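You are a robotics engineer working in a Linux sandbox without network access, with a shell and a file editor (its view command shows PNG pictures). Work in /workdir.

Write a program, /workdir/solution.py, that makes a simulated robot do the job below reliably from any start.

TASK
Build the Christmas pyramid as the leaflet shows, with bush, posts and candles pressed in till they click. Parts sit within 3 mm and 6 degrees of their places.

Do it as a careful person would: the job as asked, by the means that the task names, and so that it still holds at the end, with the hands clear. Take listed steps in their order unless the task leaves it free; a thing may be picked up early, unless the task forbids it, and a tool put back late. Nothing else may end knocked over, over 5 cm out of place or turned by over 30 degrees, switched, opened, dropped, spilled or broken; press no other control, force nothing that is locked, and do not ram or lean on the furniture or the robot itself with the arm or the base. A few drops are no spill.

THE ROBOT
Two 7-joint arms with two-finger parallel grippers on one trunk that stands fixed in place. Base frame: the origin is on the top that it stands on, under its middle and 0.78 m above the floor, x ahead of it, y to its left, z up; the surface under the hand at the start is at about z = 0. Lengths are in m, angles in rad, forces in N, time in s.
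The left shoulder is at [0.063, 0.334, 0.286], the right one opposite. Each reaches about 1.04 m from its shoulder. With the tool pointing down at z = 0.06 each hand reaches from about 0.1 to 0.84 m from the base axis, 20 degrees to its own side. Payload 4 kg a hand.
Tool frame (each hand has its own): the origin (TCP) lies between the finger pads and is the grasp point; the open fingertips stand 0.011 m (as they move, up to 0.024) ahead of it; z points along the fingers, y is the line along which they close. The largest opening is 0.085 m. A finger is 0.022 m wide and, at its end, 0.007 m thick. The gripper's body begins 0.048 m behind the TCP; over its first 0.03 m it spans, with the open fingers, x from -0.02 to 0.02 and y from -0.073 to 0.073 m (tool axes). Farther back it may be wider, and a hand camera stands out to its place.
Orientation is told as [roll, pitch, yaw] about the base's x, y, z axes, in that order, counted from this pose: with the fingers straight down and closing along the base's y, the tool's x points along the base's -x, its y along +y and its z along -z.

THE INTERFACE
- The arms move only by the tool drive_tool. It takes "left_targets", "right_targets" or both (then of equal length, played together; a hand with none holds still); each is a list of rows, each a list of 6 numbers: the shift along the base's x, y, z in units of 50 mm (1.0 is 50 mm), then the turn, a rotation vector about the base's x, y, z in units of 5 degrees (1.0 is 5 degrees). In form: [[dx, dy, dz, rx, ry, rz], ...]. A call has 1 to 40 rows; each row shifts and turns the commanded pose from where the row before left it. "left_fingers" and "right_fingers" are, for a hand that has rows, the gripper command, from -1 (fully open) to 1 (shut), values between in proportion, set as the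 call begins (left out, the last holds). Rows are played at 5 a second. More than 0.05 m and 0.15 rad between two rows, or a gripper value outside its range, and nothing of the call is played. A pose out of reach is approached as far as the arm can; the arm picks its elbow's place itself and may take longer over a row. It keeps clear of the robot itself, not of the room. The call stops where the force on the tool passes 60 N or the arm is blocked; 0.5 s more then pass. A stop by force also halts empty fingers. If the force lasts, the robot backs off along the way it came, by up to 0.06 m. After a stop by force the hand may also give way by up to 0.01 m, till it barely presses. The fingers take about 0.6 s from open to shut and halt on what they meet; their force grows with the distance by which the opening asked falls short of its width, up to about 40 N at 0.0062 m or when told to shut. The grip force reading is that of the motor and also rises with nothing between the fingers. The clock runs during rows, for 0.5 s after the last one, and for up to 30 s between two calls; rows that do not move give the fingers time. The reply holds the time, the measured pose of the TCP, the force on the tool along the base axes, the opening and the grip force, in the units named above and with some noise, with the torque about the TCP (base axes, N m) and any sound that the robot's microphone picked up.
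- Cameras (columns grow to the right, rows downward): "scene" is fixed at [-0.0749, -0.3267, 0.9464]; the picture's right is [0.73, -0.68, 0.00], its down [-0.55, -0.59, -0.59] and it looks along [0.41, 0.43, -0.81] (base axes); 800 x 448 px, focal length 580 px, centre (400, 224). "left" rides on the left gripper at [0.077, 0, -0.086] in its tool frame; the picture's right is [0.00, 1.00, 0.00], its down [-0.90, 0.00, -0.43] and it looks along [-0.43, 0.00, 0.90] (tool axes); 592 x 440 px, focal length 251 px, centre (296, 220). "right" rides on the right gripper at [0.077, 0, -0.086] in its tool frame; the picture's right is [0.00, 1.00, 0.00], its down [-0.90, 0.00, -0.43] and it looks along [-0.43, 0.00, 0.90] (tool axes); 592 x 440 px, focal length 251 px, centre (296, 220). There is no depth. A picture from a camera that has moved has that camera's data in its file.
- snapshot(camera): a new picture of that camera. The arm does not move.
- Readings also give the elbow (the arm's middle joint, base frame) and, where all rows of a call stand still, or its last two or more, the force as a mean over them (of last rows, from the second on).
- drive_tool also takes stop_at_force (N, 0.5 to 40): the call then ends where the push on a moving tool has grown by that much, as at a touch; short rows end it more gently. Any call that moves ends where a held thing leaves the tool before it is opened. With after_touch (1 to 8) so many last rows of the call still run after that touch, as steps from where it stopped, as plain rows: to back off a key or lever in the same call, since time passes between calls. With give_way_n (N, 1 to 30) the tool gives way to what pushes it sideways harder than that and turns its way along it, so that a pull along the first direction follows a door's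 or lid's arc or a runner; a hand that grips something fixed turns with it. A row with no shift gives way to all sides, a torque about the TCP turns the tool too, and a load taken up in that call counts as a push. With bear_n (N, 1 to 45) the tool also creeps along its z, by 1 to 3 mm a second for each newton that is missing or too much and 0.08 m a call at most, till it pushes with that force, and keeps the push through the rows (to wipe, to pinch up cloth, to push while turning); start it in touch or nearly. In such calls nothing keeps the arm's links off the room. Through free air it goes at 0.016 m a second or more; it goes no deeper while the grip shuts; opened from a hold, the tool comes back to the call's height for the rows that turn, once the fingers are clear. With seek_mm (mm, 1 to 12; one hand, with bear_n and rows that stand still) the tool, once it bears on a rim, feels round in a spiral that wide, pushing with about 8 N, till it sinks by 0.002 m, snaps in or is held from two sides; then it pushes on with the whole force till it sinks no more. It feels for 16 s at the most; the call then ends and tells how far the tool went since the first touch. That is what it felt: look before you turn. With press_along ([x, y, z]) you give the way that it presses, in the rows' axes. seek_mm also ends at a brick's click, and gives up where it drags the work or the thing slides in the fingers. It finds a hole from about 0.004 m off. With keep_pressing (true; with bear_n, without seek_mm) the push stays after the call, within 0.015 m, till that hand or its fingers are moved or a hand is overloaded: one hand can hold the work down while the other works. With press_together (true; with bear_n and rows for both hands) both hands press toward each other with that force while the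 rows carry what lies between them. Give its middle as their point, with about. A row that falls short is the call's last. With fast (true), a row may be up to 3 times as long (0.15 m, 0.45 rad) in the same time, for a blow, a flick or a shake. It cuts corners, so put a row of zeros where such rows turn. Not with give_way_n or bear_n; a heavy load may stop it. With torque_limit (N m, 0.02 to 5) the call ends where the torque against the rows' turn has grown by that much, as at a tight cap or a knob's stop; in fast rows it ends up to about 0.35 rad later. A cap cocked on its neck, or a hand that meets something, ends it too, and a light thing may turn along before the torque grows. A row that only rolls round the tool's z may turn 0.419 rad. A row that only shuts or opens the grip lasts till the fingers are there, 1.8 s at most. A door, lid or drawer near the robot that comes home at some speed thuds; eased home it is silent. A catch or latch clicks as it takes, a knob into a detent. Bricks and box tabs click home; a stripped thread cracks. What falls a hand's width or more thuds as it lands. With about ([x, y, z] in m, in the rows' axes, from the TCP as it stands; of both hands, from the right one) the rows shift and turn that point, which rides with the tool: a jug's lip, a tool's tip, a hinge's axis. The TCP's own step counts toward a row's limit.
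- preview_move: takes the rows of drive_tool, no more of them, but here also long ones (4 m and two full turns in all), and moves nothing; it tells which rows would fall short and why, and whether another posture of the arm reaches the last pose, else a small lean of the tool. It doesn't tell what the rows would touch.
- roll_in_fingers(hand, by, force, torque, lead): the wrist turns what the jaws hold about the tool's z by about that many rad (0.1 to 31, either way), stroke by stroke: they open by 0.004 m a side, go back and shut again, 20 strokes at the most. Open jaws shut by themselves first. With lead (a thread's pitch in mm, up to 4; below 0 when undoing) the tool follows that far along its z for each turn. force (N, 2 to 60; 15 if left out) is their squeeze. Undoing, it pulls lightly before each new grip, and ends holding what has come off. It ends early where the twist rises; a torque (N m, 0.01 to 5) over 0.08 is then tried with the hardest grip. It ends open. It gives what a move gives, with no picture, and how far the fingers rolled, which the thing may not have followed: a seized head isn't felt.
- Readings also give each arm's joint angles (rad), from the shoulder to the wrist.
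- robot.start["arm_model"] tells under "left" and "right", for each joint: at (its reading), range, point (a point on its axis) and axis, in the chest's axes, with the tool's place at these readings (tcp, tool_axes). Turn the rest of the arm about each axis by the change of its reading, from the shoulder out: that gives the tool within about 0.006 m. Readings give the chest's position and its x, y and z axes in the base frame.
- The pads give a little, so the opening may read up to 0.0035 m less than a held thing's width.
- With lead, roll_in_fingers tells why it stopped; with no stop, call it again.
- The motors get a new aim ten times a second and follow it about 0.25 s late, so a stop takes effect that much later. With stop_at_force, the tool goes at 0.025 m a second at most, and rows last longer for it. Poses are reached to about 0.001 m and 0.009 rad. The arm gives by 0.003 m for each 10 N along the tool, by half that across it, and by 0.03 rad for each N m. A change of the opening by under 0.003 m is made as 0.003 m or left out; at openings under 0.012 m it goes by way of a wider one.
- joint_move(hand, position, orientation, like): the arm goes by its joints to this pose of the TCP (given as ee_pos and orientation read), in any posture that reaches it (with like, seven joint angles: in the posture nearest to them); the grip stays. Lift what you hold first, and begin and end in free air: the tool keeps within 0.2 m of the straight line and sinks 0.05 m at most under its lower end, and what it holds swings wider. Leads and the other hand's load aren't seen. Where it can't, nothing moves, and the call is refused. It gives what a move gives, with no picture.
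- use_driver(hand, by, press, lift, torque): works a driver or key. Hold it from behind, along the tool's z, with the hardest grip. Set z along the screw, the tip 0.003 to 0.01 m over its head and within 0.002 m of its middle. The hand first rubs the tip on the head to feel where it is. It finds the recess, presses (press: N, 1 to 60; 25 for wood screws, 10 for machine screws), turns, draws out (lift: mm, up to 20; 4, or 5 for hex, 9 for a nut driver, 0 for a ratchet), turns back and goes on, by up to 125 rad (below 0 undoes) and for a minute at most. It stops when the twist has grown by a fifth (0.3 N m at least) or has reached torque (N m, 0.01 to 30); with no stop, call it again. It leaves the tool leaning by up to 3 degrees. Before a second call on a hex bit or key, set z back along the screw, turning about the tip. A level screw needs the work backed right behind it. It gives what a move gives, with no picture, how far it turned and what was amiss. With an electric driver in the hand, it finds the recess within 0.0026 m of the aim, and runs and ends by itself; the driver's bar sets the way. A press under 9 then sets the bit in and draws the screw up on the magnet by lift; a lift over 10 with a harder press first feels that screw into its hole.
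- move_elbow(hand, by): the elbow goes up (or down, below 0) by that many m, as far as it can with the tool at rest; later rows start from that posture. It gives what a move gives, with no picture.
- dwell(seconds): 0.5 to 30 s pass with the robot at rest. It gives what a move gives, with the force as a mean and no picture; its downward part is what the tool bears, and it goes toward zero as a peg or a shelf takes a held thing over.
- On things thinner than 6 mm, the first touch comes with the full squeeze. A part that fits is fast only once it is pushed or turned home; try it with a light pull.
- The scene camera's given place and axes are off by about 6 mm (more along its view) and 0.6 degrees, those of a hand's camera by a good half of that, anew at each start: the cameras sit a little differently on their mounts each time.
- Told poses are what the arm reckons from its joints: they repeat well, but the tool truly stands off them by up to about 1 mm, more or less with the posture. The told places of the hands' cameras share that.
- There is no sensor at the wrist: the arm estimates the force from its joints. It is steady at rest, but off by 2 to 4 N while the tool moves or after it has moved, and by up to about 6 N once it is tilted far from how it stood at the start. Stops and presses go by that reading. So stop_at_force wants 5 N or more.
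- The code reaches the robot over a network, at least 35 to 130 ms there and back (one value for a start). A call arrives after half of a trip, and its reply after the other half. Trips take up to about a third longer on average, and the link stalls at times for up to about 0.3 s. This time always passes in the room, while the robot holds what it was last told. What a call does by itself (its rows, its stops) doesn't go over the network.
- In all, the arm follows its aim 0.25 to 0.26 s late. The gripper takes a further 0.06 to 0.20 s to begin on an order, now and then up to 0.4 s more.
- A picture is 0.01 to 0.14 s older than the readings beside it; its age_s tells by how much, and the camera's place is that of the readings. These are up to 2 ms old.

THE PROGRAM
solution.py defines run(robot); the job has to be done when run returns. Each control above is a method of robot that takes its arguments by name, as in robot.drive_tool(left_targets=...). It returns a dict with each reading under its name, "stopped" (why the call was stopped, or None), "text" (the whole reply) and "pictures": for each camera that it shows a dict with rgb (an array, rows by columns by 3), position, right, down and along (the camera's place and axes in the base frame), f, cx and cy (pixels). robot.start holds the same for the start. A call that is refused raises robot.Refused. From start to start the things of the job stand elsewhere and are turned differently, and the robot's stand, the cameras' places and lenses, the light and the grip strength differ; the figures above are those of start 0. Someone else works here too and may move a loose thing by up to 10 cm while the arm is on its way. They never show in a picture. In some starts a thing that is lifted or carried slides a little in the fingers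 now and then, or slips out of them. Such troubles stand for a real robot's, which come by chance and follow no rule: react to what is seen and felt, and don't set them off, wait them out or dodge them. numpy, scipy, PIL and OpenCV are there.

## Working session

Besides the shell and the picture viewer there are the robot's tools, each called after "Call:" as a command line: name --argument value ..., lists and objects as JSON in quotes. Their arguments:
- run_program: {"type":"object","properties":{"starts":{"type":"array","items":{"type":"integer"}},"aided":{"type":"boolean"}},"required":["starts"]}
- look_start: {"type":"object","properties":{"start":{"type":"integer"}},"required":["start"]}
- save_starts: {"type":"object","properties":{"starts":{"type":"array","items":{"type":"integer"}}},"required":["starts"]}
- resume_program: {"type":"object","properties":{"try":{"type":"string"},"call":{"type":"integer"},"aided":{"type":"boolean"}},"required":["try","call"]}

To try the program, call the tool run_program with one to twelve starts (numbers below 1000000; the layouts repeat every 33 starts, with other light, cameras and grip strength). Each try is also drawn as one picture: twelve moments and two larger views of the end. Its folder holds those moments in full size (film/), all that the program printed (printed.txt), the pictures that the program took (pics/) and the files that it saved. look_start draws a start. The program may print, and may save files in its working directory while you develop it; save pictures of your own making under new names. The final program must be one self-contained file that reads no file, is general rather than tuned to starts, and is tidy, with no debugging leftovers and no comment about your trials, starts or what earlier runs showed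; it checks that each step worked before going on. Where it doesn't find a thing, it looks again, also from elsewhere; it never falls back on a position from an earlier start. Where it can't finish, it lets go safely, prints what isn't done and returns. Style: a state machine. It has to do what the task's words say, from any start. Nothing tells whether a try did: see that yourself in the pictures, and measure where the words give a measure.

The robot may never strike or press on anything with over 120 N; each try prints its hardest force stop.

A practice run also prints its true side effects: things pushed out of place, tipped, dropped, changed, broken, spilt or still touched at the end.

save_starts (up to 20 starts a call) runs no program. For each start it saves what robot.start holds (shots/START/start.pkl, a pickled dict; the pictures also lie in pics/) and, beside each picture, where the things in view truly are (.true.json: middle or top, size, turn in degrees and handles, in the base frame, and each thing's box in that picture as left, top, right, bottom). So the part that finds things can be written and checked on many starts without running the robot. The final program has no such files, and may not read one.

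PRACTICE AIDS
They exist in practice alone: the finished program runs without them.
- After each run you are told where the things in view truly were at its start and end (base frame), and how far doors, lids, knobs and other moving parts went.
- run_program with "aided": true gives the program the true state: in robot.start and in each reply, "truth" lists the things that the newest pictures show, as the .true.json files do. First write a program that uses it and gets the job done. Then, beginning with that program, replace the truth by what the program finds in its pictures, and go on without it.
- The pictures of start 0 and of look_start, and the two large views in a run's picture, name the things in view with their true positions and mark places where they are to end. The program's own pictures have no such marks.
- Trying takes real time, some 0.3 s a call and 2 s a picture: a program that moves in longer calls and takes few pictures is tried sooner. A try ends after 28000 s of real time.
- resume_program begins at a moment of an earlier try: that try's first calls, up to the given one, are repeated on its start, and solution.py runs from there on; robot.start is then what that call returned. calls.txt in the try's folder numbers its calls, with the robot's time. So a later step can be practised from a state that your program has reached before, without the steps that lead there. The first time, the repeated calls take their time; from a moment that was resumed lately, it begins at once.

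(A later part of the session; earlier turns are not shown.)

```bash
cd /workdir; cat src/60_hand.py src/65_world.py
```

```text
# ---------------------------------------------------------------- the arms

GIVE = 0.44 * MM    # by which an arm yields to each newton


class Failed(Exception):
    """Something did not go as planned; the state machine takes it from there."""


class NoWay(Failed):
    """A hand cannot get to a pose."""


class Link:
    """The robot, with its newest readings."""

    def __init__(self, robot):
        self.robot, self.readings = robot, dict(robot.start)
        self.clicked = False

    def call(self, control, **arguments):
        try:
            reply = getattr(self.robot, control)(**arguments)
        except self.robot.Refused as refusal:
            raise NoWay(f"{control} was refused: {refusal}") from refusal
        self.readings.update(reply)
        for sound in re.findall(r"snap|click|pop", str(reply.get("heard"))):
            self.clicked = sound != "pop"
        return reply


class Hand:
    """One arm with its gripper, its camera and the part that it holds."""

    def __init__(self, link, name):
        self.link, self.name, self.side = link, name, 1 if name == "left" else -1
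        self.arm = Kinematics(link.readings["arm_model"][name], np.array(link.readings["chest position"]))
        self.mount = Mount()
        self.other = self.load = self.grip = None
        self.parking = pose((0.30, 0.63 * self.side, 0.33), tool_turn(math.pi + 0.5 * self.side))
        self.parked_links = self.links(self.arm.best(self.parking)[0])

    def reading(self, key):
        return np.array(self.link.readings[f"{self.name}_{key}"], float)

    @property
    def tool(self):
        return pose(self.reading("ee_pos"), Rotation.from_euler("xyz", self.reading("orientation")).as_matrix() @ DOWN)

    @property
    def joints(self):
        return self.reading("joint angles")

    @property
    def opening(self):
        return float(self.reading("grip_width"))

    @property
    def shape(self):
        return hand_shape(half_mm(self.opening))

    @property
    def held(self):
        """The pose of the part in the fingers."""
        return self.tool @ self.grip

    @property
    def has_lost_load(self):
        return self.load is not None and self.opening < 2 * MM

    def links(self, joints):
        """The arm and the hand as ample capsules: two ends and a radius each."""
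        elbow, wrist, tool = self.arm.forward(joints)
        return [(self.arm.shoulder, elbow, 0.08), (elbow, wrist, 0.08), (wrist, carry(tool, -0.06 * Z), 0.1)]

    def call(self, control, **arguments):
        reply = self.link.call(control, **arguments)
        if self.load:
            self.load.place = self.held
            if reply.get("stopped"):
                self.link.call("dwell", seconds=1.0)
            if self.has_lost_load:
                raise Failed(f"the {self.load.kind.name} slipped out")
        return reply

    def drive(self, moves, **options):
        """Plays moves of a shift and a turn each, one in a row, and lets the arm settle."""
        rows = np.array([*moves, np.zeros(6)]) / np.repeat([0.05, 5 * DEG], 3)
        return self.call("drive_tool", **{f"{self.name}_targets": rows.tolist()}, **options)

    def step(self, shift, spin=(0, 0, 0), speed=0.12, **options):
        """Shifts and turns the tool in a straight line."""
        count = max(np.linalg.norm(shift) / (0.2 * speed), np.linalg.norm(spin) / 0.1)
        count = min(39, max(1, math.ceil(count)))
        return self.drive([np.r_[shift, spin] / count] * count, **options)

    def move(self, goal, speed=0.12, **options):
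        for _ in range(2):
            stopped = self.step(*np.split(difference(self.tool, goal), 2), speed, **options)["stopped"]
            if stopped or gap(self.tool, goal)[0] < 1.5 * MM:
                break
        self.expect(goal)

    def follow(self, tools):
        """Passes through tool poses that lie close together."""
        self.drive([difference(a, b) for a, b in itertools.pairwise([self.tool, *tools])], stop_at_force=12)
        self.expect(tools[-1])

    def sink(self, direction, way, force=4.0):
        """Feels forward in short strides until a force builds up or a click sounds, and leaves no push behind."""
        start, idle, clicked = self.tool[:3, 3], self.reading("wrist_force"), self.link.clicked
        asked = lag = 0.0
        while asked < way - 0.1 * MM and lag < force * GIVE and self.link.clicked == clicked:
            stride = min(4.5 * MM, way - asked)
            if self.step(stride * direction, speed=0.025)["stopped"]:
                raise Failed(f"the {self.name} hand was stopped")
            asked += stride
            lag = asked - (self.tool[:3, 3] - start) @ direction
            log('    sink', asked * 1000, 'lag', lag * 1000, self.reading('wrist_force') - idle, detail=True)  #dev
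            if (idle - self.reading("wrist_force")) @ direction > force + 4:
                break
        if lag > 1.2 * MM:
            self.step(-(lag - 0.3 * MM) * direction, speed=0.05)

    def move_joints(self, goal, joints, splits=2):
        """Goes straight from joint angles to joint angles; a swing that the robot finds too wide is halved."""
        try:
            self.call("joint_move", hand=self.name, position=goal[:3, 3].tolist(), like=joints.tolist(),
                      orientation=Rotation.from_matrix(goal[:3, :3] @ DOWN).as_euler("xyz").tolist())
        except NoWay:
            if not splits:
                raise
            middle = (self.joints + joints) / 2
            self.move_joints(self.arm.forward(middle)[2], middle, splits - 1)
            self.move_joints(goal, joints, splits - 1)
        self.expect(goal)

    def expect(self, goal):
        distance, angle = gap(self.tool, goal)
        if distance > 4 * MM or angle > 2.5 * DEG:
            raise NoWay(f"the {self.name} hand ended {distance / MM:.0f} mm and {angle / DEG:.0f} degrees short")

    def shut(self):
        self.drive([np.zeros(6)] * 2, **{f"{self.name}_fingers": 1.0})

    def open(self, opening):
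        for _ in range(2):
            self.drive([np.zeros(6)] * 2, **{f"{self.name}_fingers": float(np.clip(1 - 2 * opening / WIDEST, -1, 1))})
            if abs(self.opening - opening) < 3.5 * MM:
                return
        raise Failed(f"the {self.name} fingers are blocked")

    def look(self):
        picture = self.call("snapshot", camera=self.name)["pictures"][self.name]
        loads = [hand.load.body for hand in (self, self.other) if hand.load]
        return View(picture, self.mount, self.opening, [*loads, (self.other.shape, self.other.tool)])


# ---------------------------------------------------------------- what stands where

@dataclass(eq=False)
class Thing:
    kind: Kind
    place: np.ndarray
    parent: object = None       # the thing that it has been fitted to
    seat: int = None
    fast: bool = False          # it has clicked
    doubted: bool = False       # fitted, but not seen in its seat

    @property
    def body(self):
        return self.kind.shape, self.place

    @property
    def middle(self):
        return carry(self.place, self.kind.shape.middle)


def block(x0, x1, y0, y1, height):
    """A keep-out zone on the table; sizes in m."""
    return Shape([Prism("pad", np.array(rect(x0, x1, y0, y1)) / MM, -50, height / MM)], 200), pose()


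def nearness(shape, place, bodies, far=0.025):
    """How near a shape comes to some bodies, up to `far`."""
    back, points = inverse(place), carry(place, shape.sparse)
    low, high = points.min(0) - far, points.max(0) + far
    for (other, where), distance in zip(bodies, shape.distance(carry(back, middles(bodies)))):
        if distance - other.radius < far:
            skin = carry(where, other.skin)
            skin = skin[((skin > low) & (skin < high)).all(1)]
            if len(skin):
                far = min(far, shape.distance(carry(back, skin)).min())
    return far


class World:
    """The parts, and the zones that the hands keep out of."""

    def __init__(self, hands):
        self.hands, self.things, self.stands = hands, [], []
        self.mat = None
        self.zones = [block(-0.2, 1.0, -0.9, 0.9, 0.19), block(0.58, 1.0, -0.5, 0.5, 0.28)]

    def furnish(self, mat):
        """Replaces the blanket zones by the leaflet behind the mat and the clutter beside it."""
        self.mat = mat
        corners = carry(mat[1], mat[0].solids[0].outline)
        (_, right, _), (back, _, _) = corners.min(0), corners.max(0)
        leaflet = Shape([Prism("pad", [(0, -50), (300, -50), (300, 275), (150, 275), (0, 10)], -185, 185,
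                               pose(rotation=np.array([X, Z, -Y]).T))], 200)
        self.zones = [(leaflet, pose((back, self.first(FOOT).place[1, 3], 0))),
                      block(0.44, 0.9, right - 0.6, right - 0.025, 0.075), block(0.1, 0.9, right - 0.6, right - 0.13, 0.16),
                      block(0.1, 0.44, right - 0.6, right - 0.035, 0.055)]

    def all(self, kind):
        return [t for t in self.things if t.kind is kind]

    def first(self, kind):
        return next(iter(self.all(kind)), None)

    def fitted(self, kind):
        return [t for t in self.all(kind) if t.parent]

    def loose(self, kind):
        return [t for t in self.all(kind) if not t.parent]

    def missing(self, kind):
        return kind.count - sum(not t.doubted for t in self.all(kind))

    def bodies(self, *skipped):
        return [t.body for t in self.things if t not in skipped] + self.stands

    def add(self, kind, place):
        """Notes a loose part; if all of its kind were counted, it is one that has left its seat."""
        if len(self.all(kind)) == kind.count:
            self.remove(next(t for t in self.all(kind) if t.doubted))
        self.things.append(Thing(kind, place))

    def remove(self, thing):
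        for child in [t for t in self.things if t.parent is thing]:
            self.remove(child)
        self.things.remove(thing)

    def shift(self, thing, place):
        """Moves a thing together with all that has been fitted to it."""
        for child in self.things:
            if child.parent is thing:
                self.shift(child, place @ inverse(thing.place) @ child.place)
        thing.place = place

    def floor(self, point, kind):
        """The height of what a loose part would lie on."""
        if kind is FOOT:
            return MAT_TOP
        slab, place = self.mat
        if math.dist(point[:2], self.first(FOOT).place[:2, 3]) < 0.1:
            return MAT_TOP + 20 * MM
        return MAT_TOP if slab.distance(carry(inverse(place), [(point[0], point[1], 0)]))[0] < 0 else 0.0

    def height(self, shape, place):
        """How far a shape stays over the table and the mat."""
        points = carry(place, shape.sparse)
        if self.mat is None or points[:, 2].min() > 0.04:
            return points[:, 2].min()
        return min(points[:, 2].min(), self.mat[0].distance(carry(inverse(self.mat[1]), points)).min())

    def robot_room(self, shape, place, other_arm):
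        """How near a shape comes to the trunk and to the links of the other arm."""
        links = [(0 * Z, 0.13 * Z, 0.075), (0.13 * Z, 0.9 * Z - 0.07 * X, 0.045), *other_arm,
                 *((level(hand.arm.shoulder), hand.arm.shoulder, 0.062) for hand in self.hands)]
        points = carry(place, shape.sparse)
        return min(segment_distance(points, a, b).min() - radius for a, b, radius in links)

    def zone_room(self, points):
        return np.min([zone.distance(carry(inverse(where), points)) for zone, where in self.zones], 0)

    def clearance(self, shape, place, other_arm, skipped=None):
        """How near a shape comes to the things and the zones; negative too where it touches the robot."""
        robot = self.robot_room(shape, place, other_arm)
        if robot < 0:
            return robot
        return min(nearness(shape, place, self.bodies(skipped)), self.zone_room(carry(place, shape.sparse)).min())

    def forearm_room(self, hand, joints):
        elbow, wrist, _ = hand.arm.forward(joints)
        if min(elbow[2], wrist[2]) > 0.36:
            return math.inf
        spine = np.linspace(elbow, wrist, 12)
        return min(shape.distance(carry(inverse(where), spine)).min() for shape, where in self.zones + self.bodies()) - 0.06

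    def room(self, hand, tool):
        """The least distance of a hand and its load, at this tool pose, from anything."""
        bodies, other_arm = [(hand.shape, tool)], hand.other.links(hand.other.joints)
        if hand.load:
            bodies.append((hand.load.kind.shape, tool @ hand.grip))
        return min(min(self.clearance(*body, other_arm, hand.load), self.height(*body)) for body in bodies)

    def passable(self, hand, start, goal, margin):
        """Whether a straight move keeps a margin, or at least the room that it starts with."""
        distance, angle = gap(start, goal)
        room = self.room(hand, start)
        margin, share = min(margin, room - 0.5 * MM), 0.0
        while share < 1 and room > margin:
            share = min(1.0, share + max(room, 8 * MM) / max(distance + 0.15 * angle, MM))
            room = self.room(hand, between(start, goal, share))
        return room > margin

    def way_out(self, thing):
        """How far a part has to go straight up to come clear of the things round it."""
        for rise in np.arange(0.02, 0.2, 0.005):
            if nearness(thing.kind.shape, shifted(thing.place, rise * Z), self.bodies(thing)) > 4 * MM:
                return rise + 5 * MM
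        return 0.025


# ---------------------------------------------------------------- getting about

def clearings(world, hand, tool, like, margin):
    """Ways from a pose to where the hand has room to swing: upward, and inward where the arm cannot rise."""
    inward, corners, slope = unit(level(hand.arm.shoulder - tool[:3, 3])), [tool], None
    for rise in (0, 0.03, 0.03, 0.04, 0.05, 0.06, 0.07):
        if rise and corners[-1][2, 3] > 0.4:
            return
        for share in (0, 1, 2.5):
            raised = shifted(corners[-1], rise * (Z + share * inward))
            joints = hand.arm.nearest(raised, like)
            if joints is not None and (not rise or world.passable(hand, corners[-1], raised, 1 * MM)):
                break
        else:
            return
        if rise:
            corners, slope = (corners[:-1] if share == slope else corners) + [raised], share
        if world.room(hand, raised) > margin:
            yield corners, joints


def swingable(world, hand, first, last, margin):
    """Whether the straight way from one posture to another is clear and stays over the table."""
    way = max(abs(last - first).max(), 4 * gap(hand.arm.forward(first)[2], hand.arm.forward(last)[2])[0])
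    path = [first + share * (last - first) for share in steps(way, 4 * margin)]
    tools = [hand.arm.forward(posture)[2] for posture in path]
    return (all(tool[0, 3] > 0 and abs(tool[1, 3]) < 0.85 and tool[2, 3] < 0.75 for tool in tools)
            and all(world.room(hand, tool) > margin for tool in tools[::3] + tools[1::3] + tools[2::3])
            and all(world.forearm_room(hand, posture) > 0.01 for posture in path))


def routes(world, hand, start, joints, goal, margin):
    """Clear ways between two tool poses: up as little as needed, across by the joints, and down."""
    pairs = itertools.product(clearings(world, hand, start, joints, margin),
                              clearings(world, hand, goal, hand.arm.best(goal)[0], margin))
    for (up, first), (down, last) in sorted(pairs, key=lambda pair: sum(way[-1][2, 3] for way, _ in pair)):
        if swingable(world, hand, first if len(up) > 1 else joints, last, margin):
            yield up[1:], down[::-1], last


def travel(world, hand, goal, margin=0.02):
    """Takes a hand to a tool pose; the way is planned anew if the arm takes another posture as it rises."""
    for _ in range(3):
        up, down, joints = next(routes(world, hand, hand.tool, hand.joints, goal, margin), ((), (), None))
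        for tool in up:
            hand.move(tool)
        if up and not swingable(world, hand, hand.joints, joints, 0.8 * margin):
            continue
        if not down:
            break
        hand.move_joints(down[0], joints)
        for tool in down[1:]:
            hand.move(tool)
        return
    raise NoWay(f"the {hand.name} hand has no clear way")


def go(world, hand, goal):
    """Moves a hand straight to a pose close by; else it travels there, if need be by way of open air."""
    distance, angle = gap(hand.tool, goal)
    joints = hand.arm.nearest(goal, hand.joints)
    if distance < 0.2 and angle < 0.3 and joints is not None and world.passable(hand, hand.tool, goal, 4 * MM):
        hand.move(goal)
        return
    vias = [pose((x, y * hand.side, 0.38), tool_turn(math.pi + yaw * hand.side))
            for yaw in (0, -1.3, 1.3) for x, y in ((0.42, 0.2), (0.36, 0.48))]
    for margin, via in itertools.product((0.02, 0.011), [None, *vias]):
        try:
            if via is not None:
                if not any(routes(world, hand, via, hand.arm.best(via)[0], goal, margin)):
                    continue
                log('detour', margin, tooleul(via))  #dev
                travel(world, hand, via, margin)
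            travel(world, hand, goal, margin)
            return
        except NoWay:
            continue
    raise NoWay(f"the {hand.name} hand has no clear way")


# ---------------------------------------------------------------- where to look from

def facing(point, rotation, distance):
    """The tool pose at which the camera has a point well in view."""
    return pose(point - rotation @ (LENS[:3, 3] + distance * unit((-0.17, 0, 1))), rotation)


def ring(world, hand, point, distance):
    """Tool poses that show a point from many sides."""
    heading, tools = math.pi + 0.5 * math.atan2(*(point - hand.arm.shoulder)[1::-1]), []
    for yaw, pitch, roll in ((70, 0, 0), (40, 18, 0), (20, 0, 25), (0, -12, 0), (-20, 0, -22), (-50, 15, 0), (-80, 0, 0)):
        rotation = tool_turn(heading + hand.side * yaw * DEG, pitch * DEG, hand.side * roll * DEG)
        choices = (facing(point, rotation, distance + extra) for extra in (0, 0.04, 0.08))
        tools += itertools.islice((t for t in choices if hand.arm.best(t)[1] < 2 and world.room(hand, t) > 0.02), 1)
    return tools


def sees(hand, tool, points, blockers):
    """The share of the points that a hand's camera would have in plain view."""
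    camera = tool @ LENS
    seen = carry(inverse(camera), points)
    plain = (abs(seen[:, 0]) < 1.0 * seen[:, 2]) & (abs(seen[:, 1]) < 0.78 * seen[:, 2])
    bodies = [(jaws_shape(half_mm(hand.opening)), tool), *blockers]
    if hand.load:
        bodies.append((hand.load.kind.shape, tool @ hand.grip))
    return (plain & in_sight(points, camera[:3, 3], bodies)).mean()


def viewpoints(world, hand, base, point, skipped, count):
    """Tool poses near a base pose that show a point from directions as different as may be."""
    points, blockers = point + 8 * MM * circle(6), world.bodies(hand.load, *skipped)
    like, choices = hand.arm.best(base)[0], []
    for rise, reach, way in itertools.product((0.02, 0.06, 0.11), (0.05, 0.09), circle(8)):
        tool = shifted(base, rise * Z + reach * way)
        share = sees(hand, tool, points, blockers)
        if share > 0.6 and hand.arm.nearest(tool, like) is not None and world.room(hand, tool) > 0.012:
            eye = carry(tool, LENS[:3, 3]) - point
            choices.append((tool, unit(eye), share - 2.5 * np.linalg.norm(eye)))
    chosen, directions = [], [unit(carry(base, LENS[:3, 3]) - point)] if count == 1 else []
    while choices and len(chosen) < count:
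        tool, direction, _ = choices.pop(int(np.argmax(
            [merit + 1.5 * min([0.6] + [np.linalg.norm(look - d) for d in directions]) for _, look, merit in choices])))
        chosen.append(tool)
        directions.append(direction)
    return chosen


def slide_information(hand, eye, blockers):
    """How much the edges that an eye sees of a held part tell of its shift and turn between the pads."""
    tool, place = hand.tool, hand.held
    points, tangents, _, _ = hand.load.kind.shape.contour(carry(inverse(place), eye))
    seen = in_sight(carry(place, points), eye, blockers)
    points, tangents = carry(place, points[seen]), tangents[seen] @ place[:3, :3].T
    normals = np.cross(tangents, points - eye) / ((points - eye) ** 2).sum(1)[:, None]
    rows = np.c_[normals @ tool[:3, (0, 2)], np.cross(points - tool[:3, 3], normals) @ tool[:3, 1] / 0.03]
    return rows.T @ rows


def arms_apart(links, others):
    return min(segment_distance(np.linspace(a, b, 8), c, d).min() - r - s for a, b, r in links for c, d, s in others)


def side_views(world, worker, tools):
    """Poses, best first, from which the other hand sees a held part and keeps clear of the worker at these tool poses."""
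    helper, part = worker.other, worker.load
    point, things = (part.middle + part.place[:3, 3]) / 2, world.bodies(part)
    postures = [worker.joints] + [worker.arm.nearest(tool, worker.joints) for tool in tools]
    sweep = [link for joints in postures if joints is not None for link in worker.links(joints)]
    jaws = jaws_shape(half_mm(worker.opening)), worker.tool
    known = slide_information(worker, carry(worker.tool, LENS[:3, 3]), [jaws]) + 10 * np.eye(3)
    rim, blockers = carry(world.first(FOOT).place, 0.105 * circle(12) + 0.02 * Z), [(worker.shape, worker.tool), *things]
    choices = []
    for yaw, pitch, spin in itertools.product(steps(16, 1) * 2 * math.pi, (45, 65), (0, -1, 1)):
        rotation = tool_turn(yaw, pitch * DEG) @ turn(Z * spin * math.pi / 2)
        for distance in (0.23, 0.27, 0.32):
            tool = facing(point, rotation, distance)
            joints, cost = helper.arm.best(tool)
            if (cost < 3 and arms_apart(helper.links(joints), sweep) > 0.015 and world.room(helper, tool) > 0.021
                    and world.forearm_room(helper, joints) > 0.02):
                told = known + slide_information(worker, carry(tool, LENS[:3, 3]), blockers)
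                merit = np.log(np.linalg.det(told)) + 2 * min(0.5, sees(helper, tool, rim, []))
                choices.append((merit - 0.3 * cost - 0.3 * abs(joints - helper.joints).max(), tool))
                break
    return [tool for _, tool in sorted(choices, key=lambda choice: -choice[0])]
```

```bash
cd /workdir; cat src/70_plan.py
```

```text
# ---------------------------------------------------------------- the leaflet's steps, and ways to grip

@dataclass
class Step:
    kind: Kind
    parent: Kind
    seats: list         # poses in the parent's frame
    depth: float        # the way from the first touch to the seat
    clicks: bool = False
    droop: float = 0.0  # by which the part sags in its seat once it is let go

    def resting(self, parent, number):
        return parent.place @ self.seats[number] @ pose(rotation=turn(Y * self.droop))


def seat(x, y, z, yaw=0.0):
    return pose(np.array([x, y, z]) * MM, turn(Z * yaw))


SHOULDER, TIP = 152.5 * MM, 176 * MM    # heights on the spindle
STEPS = {step.kind: step for step in (
    Step(BUSH, FOOT, [seat(0, 0, 20)], 8 * MM, clicks=True),
    Step(SPINDLE, FOOT, [seat(0, 0, 23)], 20 * MM),
    Step(TURNTABLE, SPINDLE, [seat(0, 0, 25, math.pi)], 151 * MM),
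    Step(SPRUCE, TURNTABLE, [seat(*at, 6) for at in SPRUCE_RINGS], 6 * MM),
    Step(POST, FOOT, [seat(*at, 20) for at in POST_SOCKETS], 10 * MM, clicks=True),
    Step(BEAM, FOOT, [seat(0, 0, 152, math.pi / 2)], 47 * MM),
    Step(CANDLE, FOOT, [seat(*at, 20) for at in CANDLE_CUPS], 11 * MM, clicks=True),
    Step(HUB, SPINDLE, [pose(SHOULDER * Z)], TIP - SHOULDER),
    Step(VANE, HUB, [shifted(frame, 6 * MM * Z) for frame in VANE_SOCKETS], 12 * MM, droop=4.7 * DEG))}
THREADED = (TURNTABLE, BEAM, HUB)   # these go over the spindle


@dataclass(eq=False)
class Grasp:
    tool: np.ndarray    # in the part's frame
    point: np.ndarray
    width: float
    cost: float
    firm: bool = True   # good enough to fit the part with, not only to move it


def pinch(point, width, reach, pitches, cost=0.0, yaws=(0,), roll=0, firm=True):
    """Grasps on a point of a part, with the fingertips `reach` mm beyond it."""
    point, grasps = np.array(point) * MM, []
    for yaw, pitch in itertools.product(yaws, pitches):
        rotation = turn(X * roll * DEG) @ tool_turn(yaw * DEG, pitch * DEG)
        tool = pose(point + (reach * MM - fingertip(width * MM)) * rotation[:, 2], rotation)
        grasps.append(Grasp(tool, point, width * MM, cost + abs(pitch) / 30, firm))
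    return grasps


def pokes(thing, point, pitches):
    """Ways to set the shut fingertips on a point in the room, as grasps on a thing."""
    grasps = []
    for yaw, pitch in itertools.product(steps(8, 1) * 2 * math.pi if thing.kind.folds else (0,), pitches):
        rotation = tool_turn(yaw, pitch * DEG)
        lowest = np.array([-11 * MM * np.sign(pitch), 0, fingertip(0)])
        grasps.append(Grasp(inverse(thing.place) @ pose(point - rotation @ lowest, rotation), point, 0.0, abs(pitch) / 15))
    return grasps


def blade_edges(vane):
    """The lower and the higher edge of a vane's blade, near its end."""
    return sorted(carry(vane.place @ BLADE_FRAME, MM * np.array([(80, 20, 0), (80, -20, 0)])), key=lambda point: point[2])


def lies_on_edge(vane):
    low, high = blade_edges(vane)
    return lean_of(vane.place) > 35 * DEG and high[2] - low[2] > 6 * MM


SLANTS = (0, 12, -12, 25, -25, 40, -40, 55, -55)
STEEP = (48, -48, 55, -55, 62, -62)     # for raising a part that lies
ACROSS = (90, -90, 70, -70, 110, -110)  # for moving it as it lies
UNDER = (125, -125, 135, -135)          # for a part that lies upside down


def along(*spots):
    """Grasps for moving a slim part as it lies, each at a height on it and with its width there."""
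    return [grasp for rank, (height, width) in enumerate(spots)
            for grasp in pinch((0, 0, height), width, 4, ACROSS[:2], 0.3 * rank, firm=False)
            + pinch((0, 0, height), width, 1.5, ACROSS[2:], 0.3 * rank, firm=False)]


GRASPS = {
    BUSH: pinch((0, 0, 17), 19.8, 6, (0,))
    + pinch((0, 0, 19), 19.8, 3, SLANTS[1:5], 0.5)
    + pinch((0, 0, 12.5), 19.8, 0.5, STEEP, firm=False)
    + pinch((0, 0, 10.5), 19.8, 0.5, UNDER, firm=False)
    + along((11.5, 19.8)),
    SPINDLE: pinch((0, 0, 120), 7.6, 15, SLANTS)
    + pinch((0, 0, 75), 7.6, -1.5, STEEP, 1.0)
    + along((70, 7.6), (42, 7.6), (105, 7.6), (12, 7.6)),
    TURNTABLE: pinch((0, 0, 21), 20, 4, (50, 58, -42), yaws=(0, 60))
    + pinch((0, 0, 20), 20, 9, (0,), yaws=(0, 30, 60, 90)),
    SPRUCE: pinch((0, 0, 26), 22.4, 7, SLANTS)
    + pinch((0, 0, 26), 22.4, 2.5, STEEP, 1.0)
    + along((21, 24), (32, 22.4), (8, 25)),
    POST: pinch((0, 0, 100), 16, 15, (0,))
    + pinch((0, 0, 105), 16, 8, SLANTS[1:], 0.5)
    + pinch((0, 0, 100), 16, 0, STEEP, 1.0)
    + pinch((0, 0, 70), 15, 0, STEEP, 2.0)
    + along((72, 15), (48, 15.5), (96, 15.5), (20, 17), (122, 17)),
    BEAM: pinch((0, 0, 7), 26, 4, (0,))
    + pinch((0, 0, 7), 26, 1.5, (0, 12, -12), 0.5)
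    + pinch((30, 0, 7), 26, 4, (0,), 0.8, (0, 180))
    + pinch((0, 0, 9), 26, 1.5, SLANTS[3:7], 0.5)
    + pinch((60, 0, 7), 26, 1.5, (0, 12, -12), 1.0, (0, 180), firm=False)
    + pinch((20, -7, 5.5), 11, 4, (0,), 1.0, (0, 180), 90, firm=False)
    + pinch((20, 7, 5.5), 11, 4, (0,), 1.0, (0, 180), -90, firm=False),
    CANDLE: pinch((0, 0, 45), 13.6, 15, (0,))
    + pinch((0, 0, 48), 13.6, 6, SLANTS[1:], 0.7)
    + pinch((0, 0, 42), 13.6, -1.5, STEEP, 1.0)
    + along((33, 13.6), (56, 13.6), (8, 13.6)),
    HUB: pinch((0, 0, 28), 17.2, 7, (0,), yaws=(0, 30))
    + pinch((0, 0, 30), 17.2, 4, SLANTS[1:5], 0.7)
    + pinch((0, 0, 29), 17.2, 4, STEEP[:2], 1.0, (0, 30), firm=False)
    + pinch((0, 0, 3), 58, 5, ACROSS[:1] + UNDER[:1], 1.0, (0, 15, 30, 45), firm=False),
    VANE: pinch((14, 0, 18.5), 7.9, 4, SLANTS[:5], 0, (0, 180))
    + pinch((14, 0, 18.5), 7.9, 1.5, SLANTS[:7], 0.5, (0, 180))
    + pinch((35, 0, 19.3), 28, 4, SLANTS[:7], 1.0, (0, 180), 30, firm=False)
    + pinch((85, 0, 19.3), 42, 2, SLANTS[:3], 2.0, (0, 180), 30, firm=False)
    + pinch((0, 0, 5), 7.8, 1.5, UNDER + (145, -145), 0, (0, 180), firm=False)
    + pinch((0, 0, 4), 7.8, 4, (180,), -4, (0, 180), firm=False),
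}


# ---------------------------------------------------------------- choosing a hand, a grasp and where they go

BACK = 0.05         # how far from a part a hand comes in and draws off


@dataclass(eq=False)
class Site:
    """A place where a thing is or could be put."""
    thing: Thing
    place: np.ndarray
    rise: float = 0.025     # how far straight up the hand has to be free
    seat: int = None
    cost: float = 0.0
    steady: bool = True     # it stays as it is put there


@dataclass(order=True)
class Stance:
    """One way for a hand to stand at a site; its opening and its way off are set once it has been judged."""
    cost: float
    site: Site = field(compare=False)
    place: np.ndarray = field(compare=False)
    tool: np.ndarray = field(compare=False)
    opening: float = field(compare=False, default=None)
    away: np.ndarray = field(compare=False, default=None)


@dataclass
class Plan:
    hand: Hand
    grasp: Grasp
    take: Stance
    put: Stance


def likenesses(kind, place):
    """The poses that look like this one; of a round part that lies, the first has a level y axis."""
    if not kind.folds and place[2, 2] < 0.9:
        place = place @ pose(rotation=turn(Z * math.atan2(place[2, 1], place[2, 0])))
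    return [place @ spin for spin in kind.turns()]


class Stances:
    """The stances for one hand and grasp, cheapest first, each judged only when its turn comes."""

    def __init__(self, planner, hand, grasp, sites):
        self.planner, self.world, self.hand, self.grasp, self.sites = planner, planner.world, hand, grasp, sites
        self.queue = None

    @property
    def bound(self):
        return 0.0 if self.queue is None else self.queue[0].cost if self.queue else math.inf

    @property
    def best(self):
        return self.queue[0] if self.queue and self.queue[0].away is not None else None

    def advance(self):
        if self.queue is None:
            self.queue = sorted(self.reachable())
            return
        stance = heapq.heappop(self.queue)
        choice = min(self.ways_in(stance), key=lambda way: way[0], default=None)
        if choice:
            stance.cost, stance.opening, stance.away = stance.cost + choice[0], *choice[1:]
            heapq.heappush(self.queue, stance)

    def cheapest(self):
        while self.bound < math.inf and not self.best:
            self.advance()
        return self.best

    def reachable(self):
        for site in self.sites:
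            for place in likenesses(site.thing.kind, site.place):
                tool = place @ self.grasp.tool
                if tool[2, 2] < -0.35 and self.world.height(jaws_shape(half_mm(self.grasp.width)), tool) > 1.2 * MM:
                    joints, cost = self.hand.arm.best(tool)
                    if cost < 8:
                        cost += site.cost + 0.1 * abs(joints - self.hand.joints).max() + 0.8 * (1 + tool[2, 2])
                        yield Stance(cost + self.planner.distrust(self.hand, tool), site, place, tool)

    def room(self, stance, opening, offsets):
        shape, least = hand_shape(half_mm(opening)), math.inf
        for offset in offsets:
            tool = shifted(stance.tool, offset)
            least = min(least, self.world.clearance(shape, tool, self.hand.other.parked_links, stance.site.thing))
            if least < 1.5 * MM or self.world.height(shape, tool) < 1.2 * MM:
                return 0.0
        return least

    def clears_part(self, stance, opening, away):
        shape, part = hand_shape(half_mm(opening)), [(stance.site.thing.kind.shape, stance.place)]
        return all(nearness(shape, shifted(stance.tool, d * away), part) > 0.8 * MM for d in (0, 0.006, 0.013, 0.022, 0.035))

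    def ways_in(self, stance):
        """The openings and directions that have room at a stance, each with what its nearness to things costs."""
        tool, arm, rise = stance.tool, self.hand.arm, stance.site.rise
        least = self.room(stance, self.grasp.width, [s * Z for s in (0, rise, *np.arange(0.012, rise, 0.025), rise + 0.03)])
        joints = arm.best(tool)[0]
        if not least or self.world.forearm_room(self.hand, joints) < 0.01:
            return
        if any(arm.nearest(shifted(tool, by), joints) is None for by in (-BACK * tool[:3, 2], (rise + 0.05) * Z)):
            return
        other_arm = self.hand.other.parked_links
        robot = min(self.world.robot_room(hand_shape(20), shifted(tool, up * Z), other_arm) for up in (0, 0.1))
        if robot < 4 * MM:
            return
        for slack in (8 * MM, 5 * MM, 3 * MM) if self.grasp.width else (0.0,):
            opening = self.grasp.width + 2 * slack
            for away in (Z, -tool[:3, 2]) if tool[2, 2] > -0.99 else (-tool[:3, 2],):
                room = min(least, self.room(stance, opening, [d * away for d in (0, 0.015, 0.03, BACK)]))
                if room and self.clears_part(stance, opening, away):
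                    cost = 3 * max(0.0, 1 - room / 0.012) ** 2 + 1.5 * max(0.0, 1 - robot / 0.05) + 60 * (8 * MM - slack)
                    yield cost, opening, away
                    if room >= min(least, 0.008):
                        return


class Planner:
    """Finds ways to move parts; it grows wary of stances that went wrong."""

    def __init__(self, world):
        self.world, self.failures = world, []

    def distrust(self, hand, tool):
        return 2.0 * sum(other is hand and bool(np.less(gap(tool, failed), (0.025, 0.35)).all())
                         for other, failed in self.failures)

    def seats(self, thing):
        """The free seats for a part; those that keep a rotor balanced cost less."""
        step = STEPS[thing.kind]
        taken = [t.seat for t in self.world.fitted(thing.kind)]
        sites = [Site(thing, self.world.first(step.parent).place @ place, step.depth + 0.01, number)
                 for number, place in enumerate(step.seats) if number not in taken]
        for site in sites if step.parent is HUB else ():
            site.cost = 0.7 * np.linalg.norm(sum(step.seats[number][:3, 0] for number in [site.seat, *taken]))
        return sites

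    def spare_sites(self, thing, attitudes=None):
        """Free places on the mat at which a part can be set down to be gripped anew."""
        world, kind = self.world, thing.kind
        slab, place = world.mat
        half = slab.solids[0].outline.max(0) - 0.04
        spots = carry(place, list(itertools.product(np.arange(-half[0], half[0], 0.02), np.arange(-half[1], half[1], 0.02), [0])))
        cloud = np.concatenate([carry(where, shape.sparse) for shape, where in world.bodies(thing)])
        room = np.array([(np.linalg.norm(level(cloud - spot), axis=1) - 0.3 * cloud[:, 2]).min() for spot in spots])
        room = np.minimum(room, np.minimum(world.zone_room(spots) - 0.04, 0.12)) - 0.3 * np.maximum(0, 0.24 - spots[:, 0])
        sites = []
        for _ in range(5):
            spot, cost = spots[room.argmax()], 10 * (0.12 - room.max())
            room[np.linalg.norm(spots - spot, axis=1) < 0.08] = -1
            for rank, (roll, pitch) in enumerate(kind.spares if attitudes is None else attitudes):
                for yaw in (0,) if (roll, pitch) == (0, 0) and not kind.folds else steps(8, 1) * 2 * math.pi / max(kind.folds, 1):
                    lying = laid(kind.shape, rest_turn(yaw, roll, pitch), spot)
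                    if nearness(kind.shape, lying, world.bodies(thing)) > 0.012:
                        sites.append(Site(thing, lying, cost=cost + 2 * rank + 2 * max(0.0, lying[0, 2]),
                                          steady=(roll, pitch) in kind.rests))
        return sites

    def move(self, takes, puts, active, limit=12.0, grasps=None):
        """The cheapest plan that takes a part from one of some sites to one of some others."""
        grasps = grasps or [grasp for grasp in GRASPS[takes[0].thing.kind] if grasp.firm or puts[0].seat is None]
        ways = [(grasp.cost + 0.7 * (hand is not active), *(Stances(self, hand, grasp, sites) for sites in (takes, puts)))
                for grasp in grasps for hand in self.world.hands]
        while True:
            cost, take, put = min(((c + t.bound + p.bound, t, p) for c, t, p in ways), key=lambda way: way[0])
            if cost > limit:
                return None
            if take.best and put.best:
                log('cost', cost, take.best.cost, put.best.cost, detail=True)  #dev
                return Plan(take.hand, take.grasp, take.best, put.best)
            (take if not take.best and (put.best or take.bound <= put.bound) else put).advance()

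    def fit(self, take, active):
        """A plan that takes a part straight to a seat."""
        return self.move([take], self.seats(take.thing), active)

    def set_down(self, take, active, attitudes, then):
        """A plan that sets a part down at a site from which there is a way on."""
        spare = self.spare_sites(take.thing, attitudes)
        for _ in range(10):
            plan = spare and self.move([take], spare, active, 20.0)
            if not plan or then(plan.put.site, plan.hand):
                return plan
            spare.remove(plan.put.site)
        return None

    def regrip(self, take, active):
        return self.set_down(take, active, take.thing.kind.spares, self.fit)

    def right(self, take, active):
        """A plan that leaves an overturned part more nearly the right way up."""
        kind = take.thing.kind
        better = [a for a in kind.spares + kind.tips if lean_of(rest_turn(0, *a)) < lean_of(take.place) - 30 * DEG]
        return self.set_down(take, active, better, lambda *_: True)

    def swivel(self, take, active):
        """A plan that moves an overturned part, as it lies, to where it can be righted."""
        rest = min(take.thing.kind.rests, key=lambda a: abs(lean_of(rest_turn(0, *a)) - lean_of(take.place)))
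        return self.set_down(take, active, [rest], self.right)

    def make_room(self, take, active):
        """A plan that takes away a loose part which keeps the hands from this one."""
        world, thing, everything = self.world, take.thing, self.world.things
        near = sorted((t for t in everything if t.kind in STEPS and not t.parent and t is not thing),
                      key=lambda t: nearness(thing.kind.shape, thing.place, [t.body], 0.2))[:3]
        for blockers in (*itertools.combinations(near, 1), *itertools.combinations(near, 2), near):
            world.things = [t for t in everything if t not in blockers]
            helps = any(self.stance(hand, grasp, [take]) for grasp in GRASPS[thing.kind] for hand in world.hands)
            world.things = everything
            for blocker in blockers if helps else ():
                plan = self.set_down(self.site_of(blocker), active, blocker.kind.spares, lambda *_: True)
                if plan:
                    return plan
        return None

    def site_of(self, thing):
        return Site(thing, thing.place, self.world.way_out(thing))

    def next_move(self, things, active):
        """A plan that fits one of these loose parts, or else brings that nearer."""
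        takes = [self.site_of(thing) for thing in things]
        detours = (way(take, active) for way in (self.regrip, self.right, self.swivel, self.make_room) for take in takes)
        return self.move(takes, self.seats(things[0]), active) or next(filter(None, detours), None)

    def poke(self, thing, point, pitches, active):
        """A plan that brings shut fingertips to a point over a thing."""
        sites = [Site(thing, thing.place)]
        return self.move(sites, sites, active, 20.0, pokes(thing, point, pitches))

    def stance(self, hand, grasp, sites):
        return Stances(self, hand, grasp, sites).cheapest()
```

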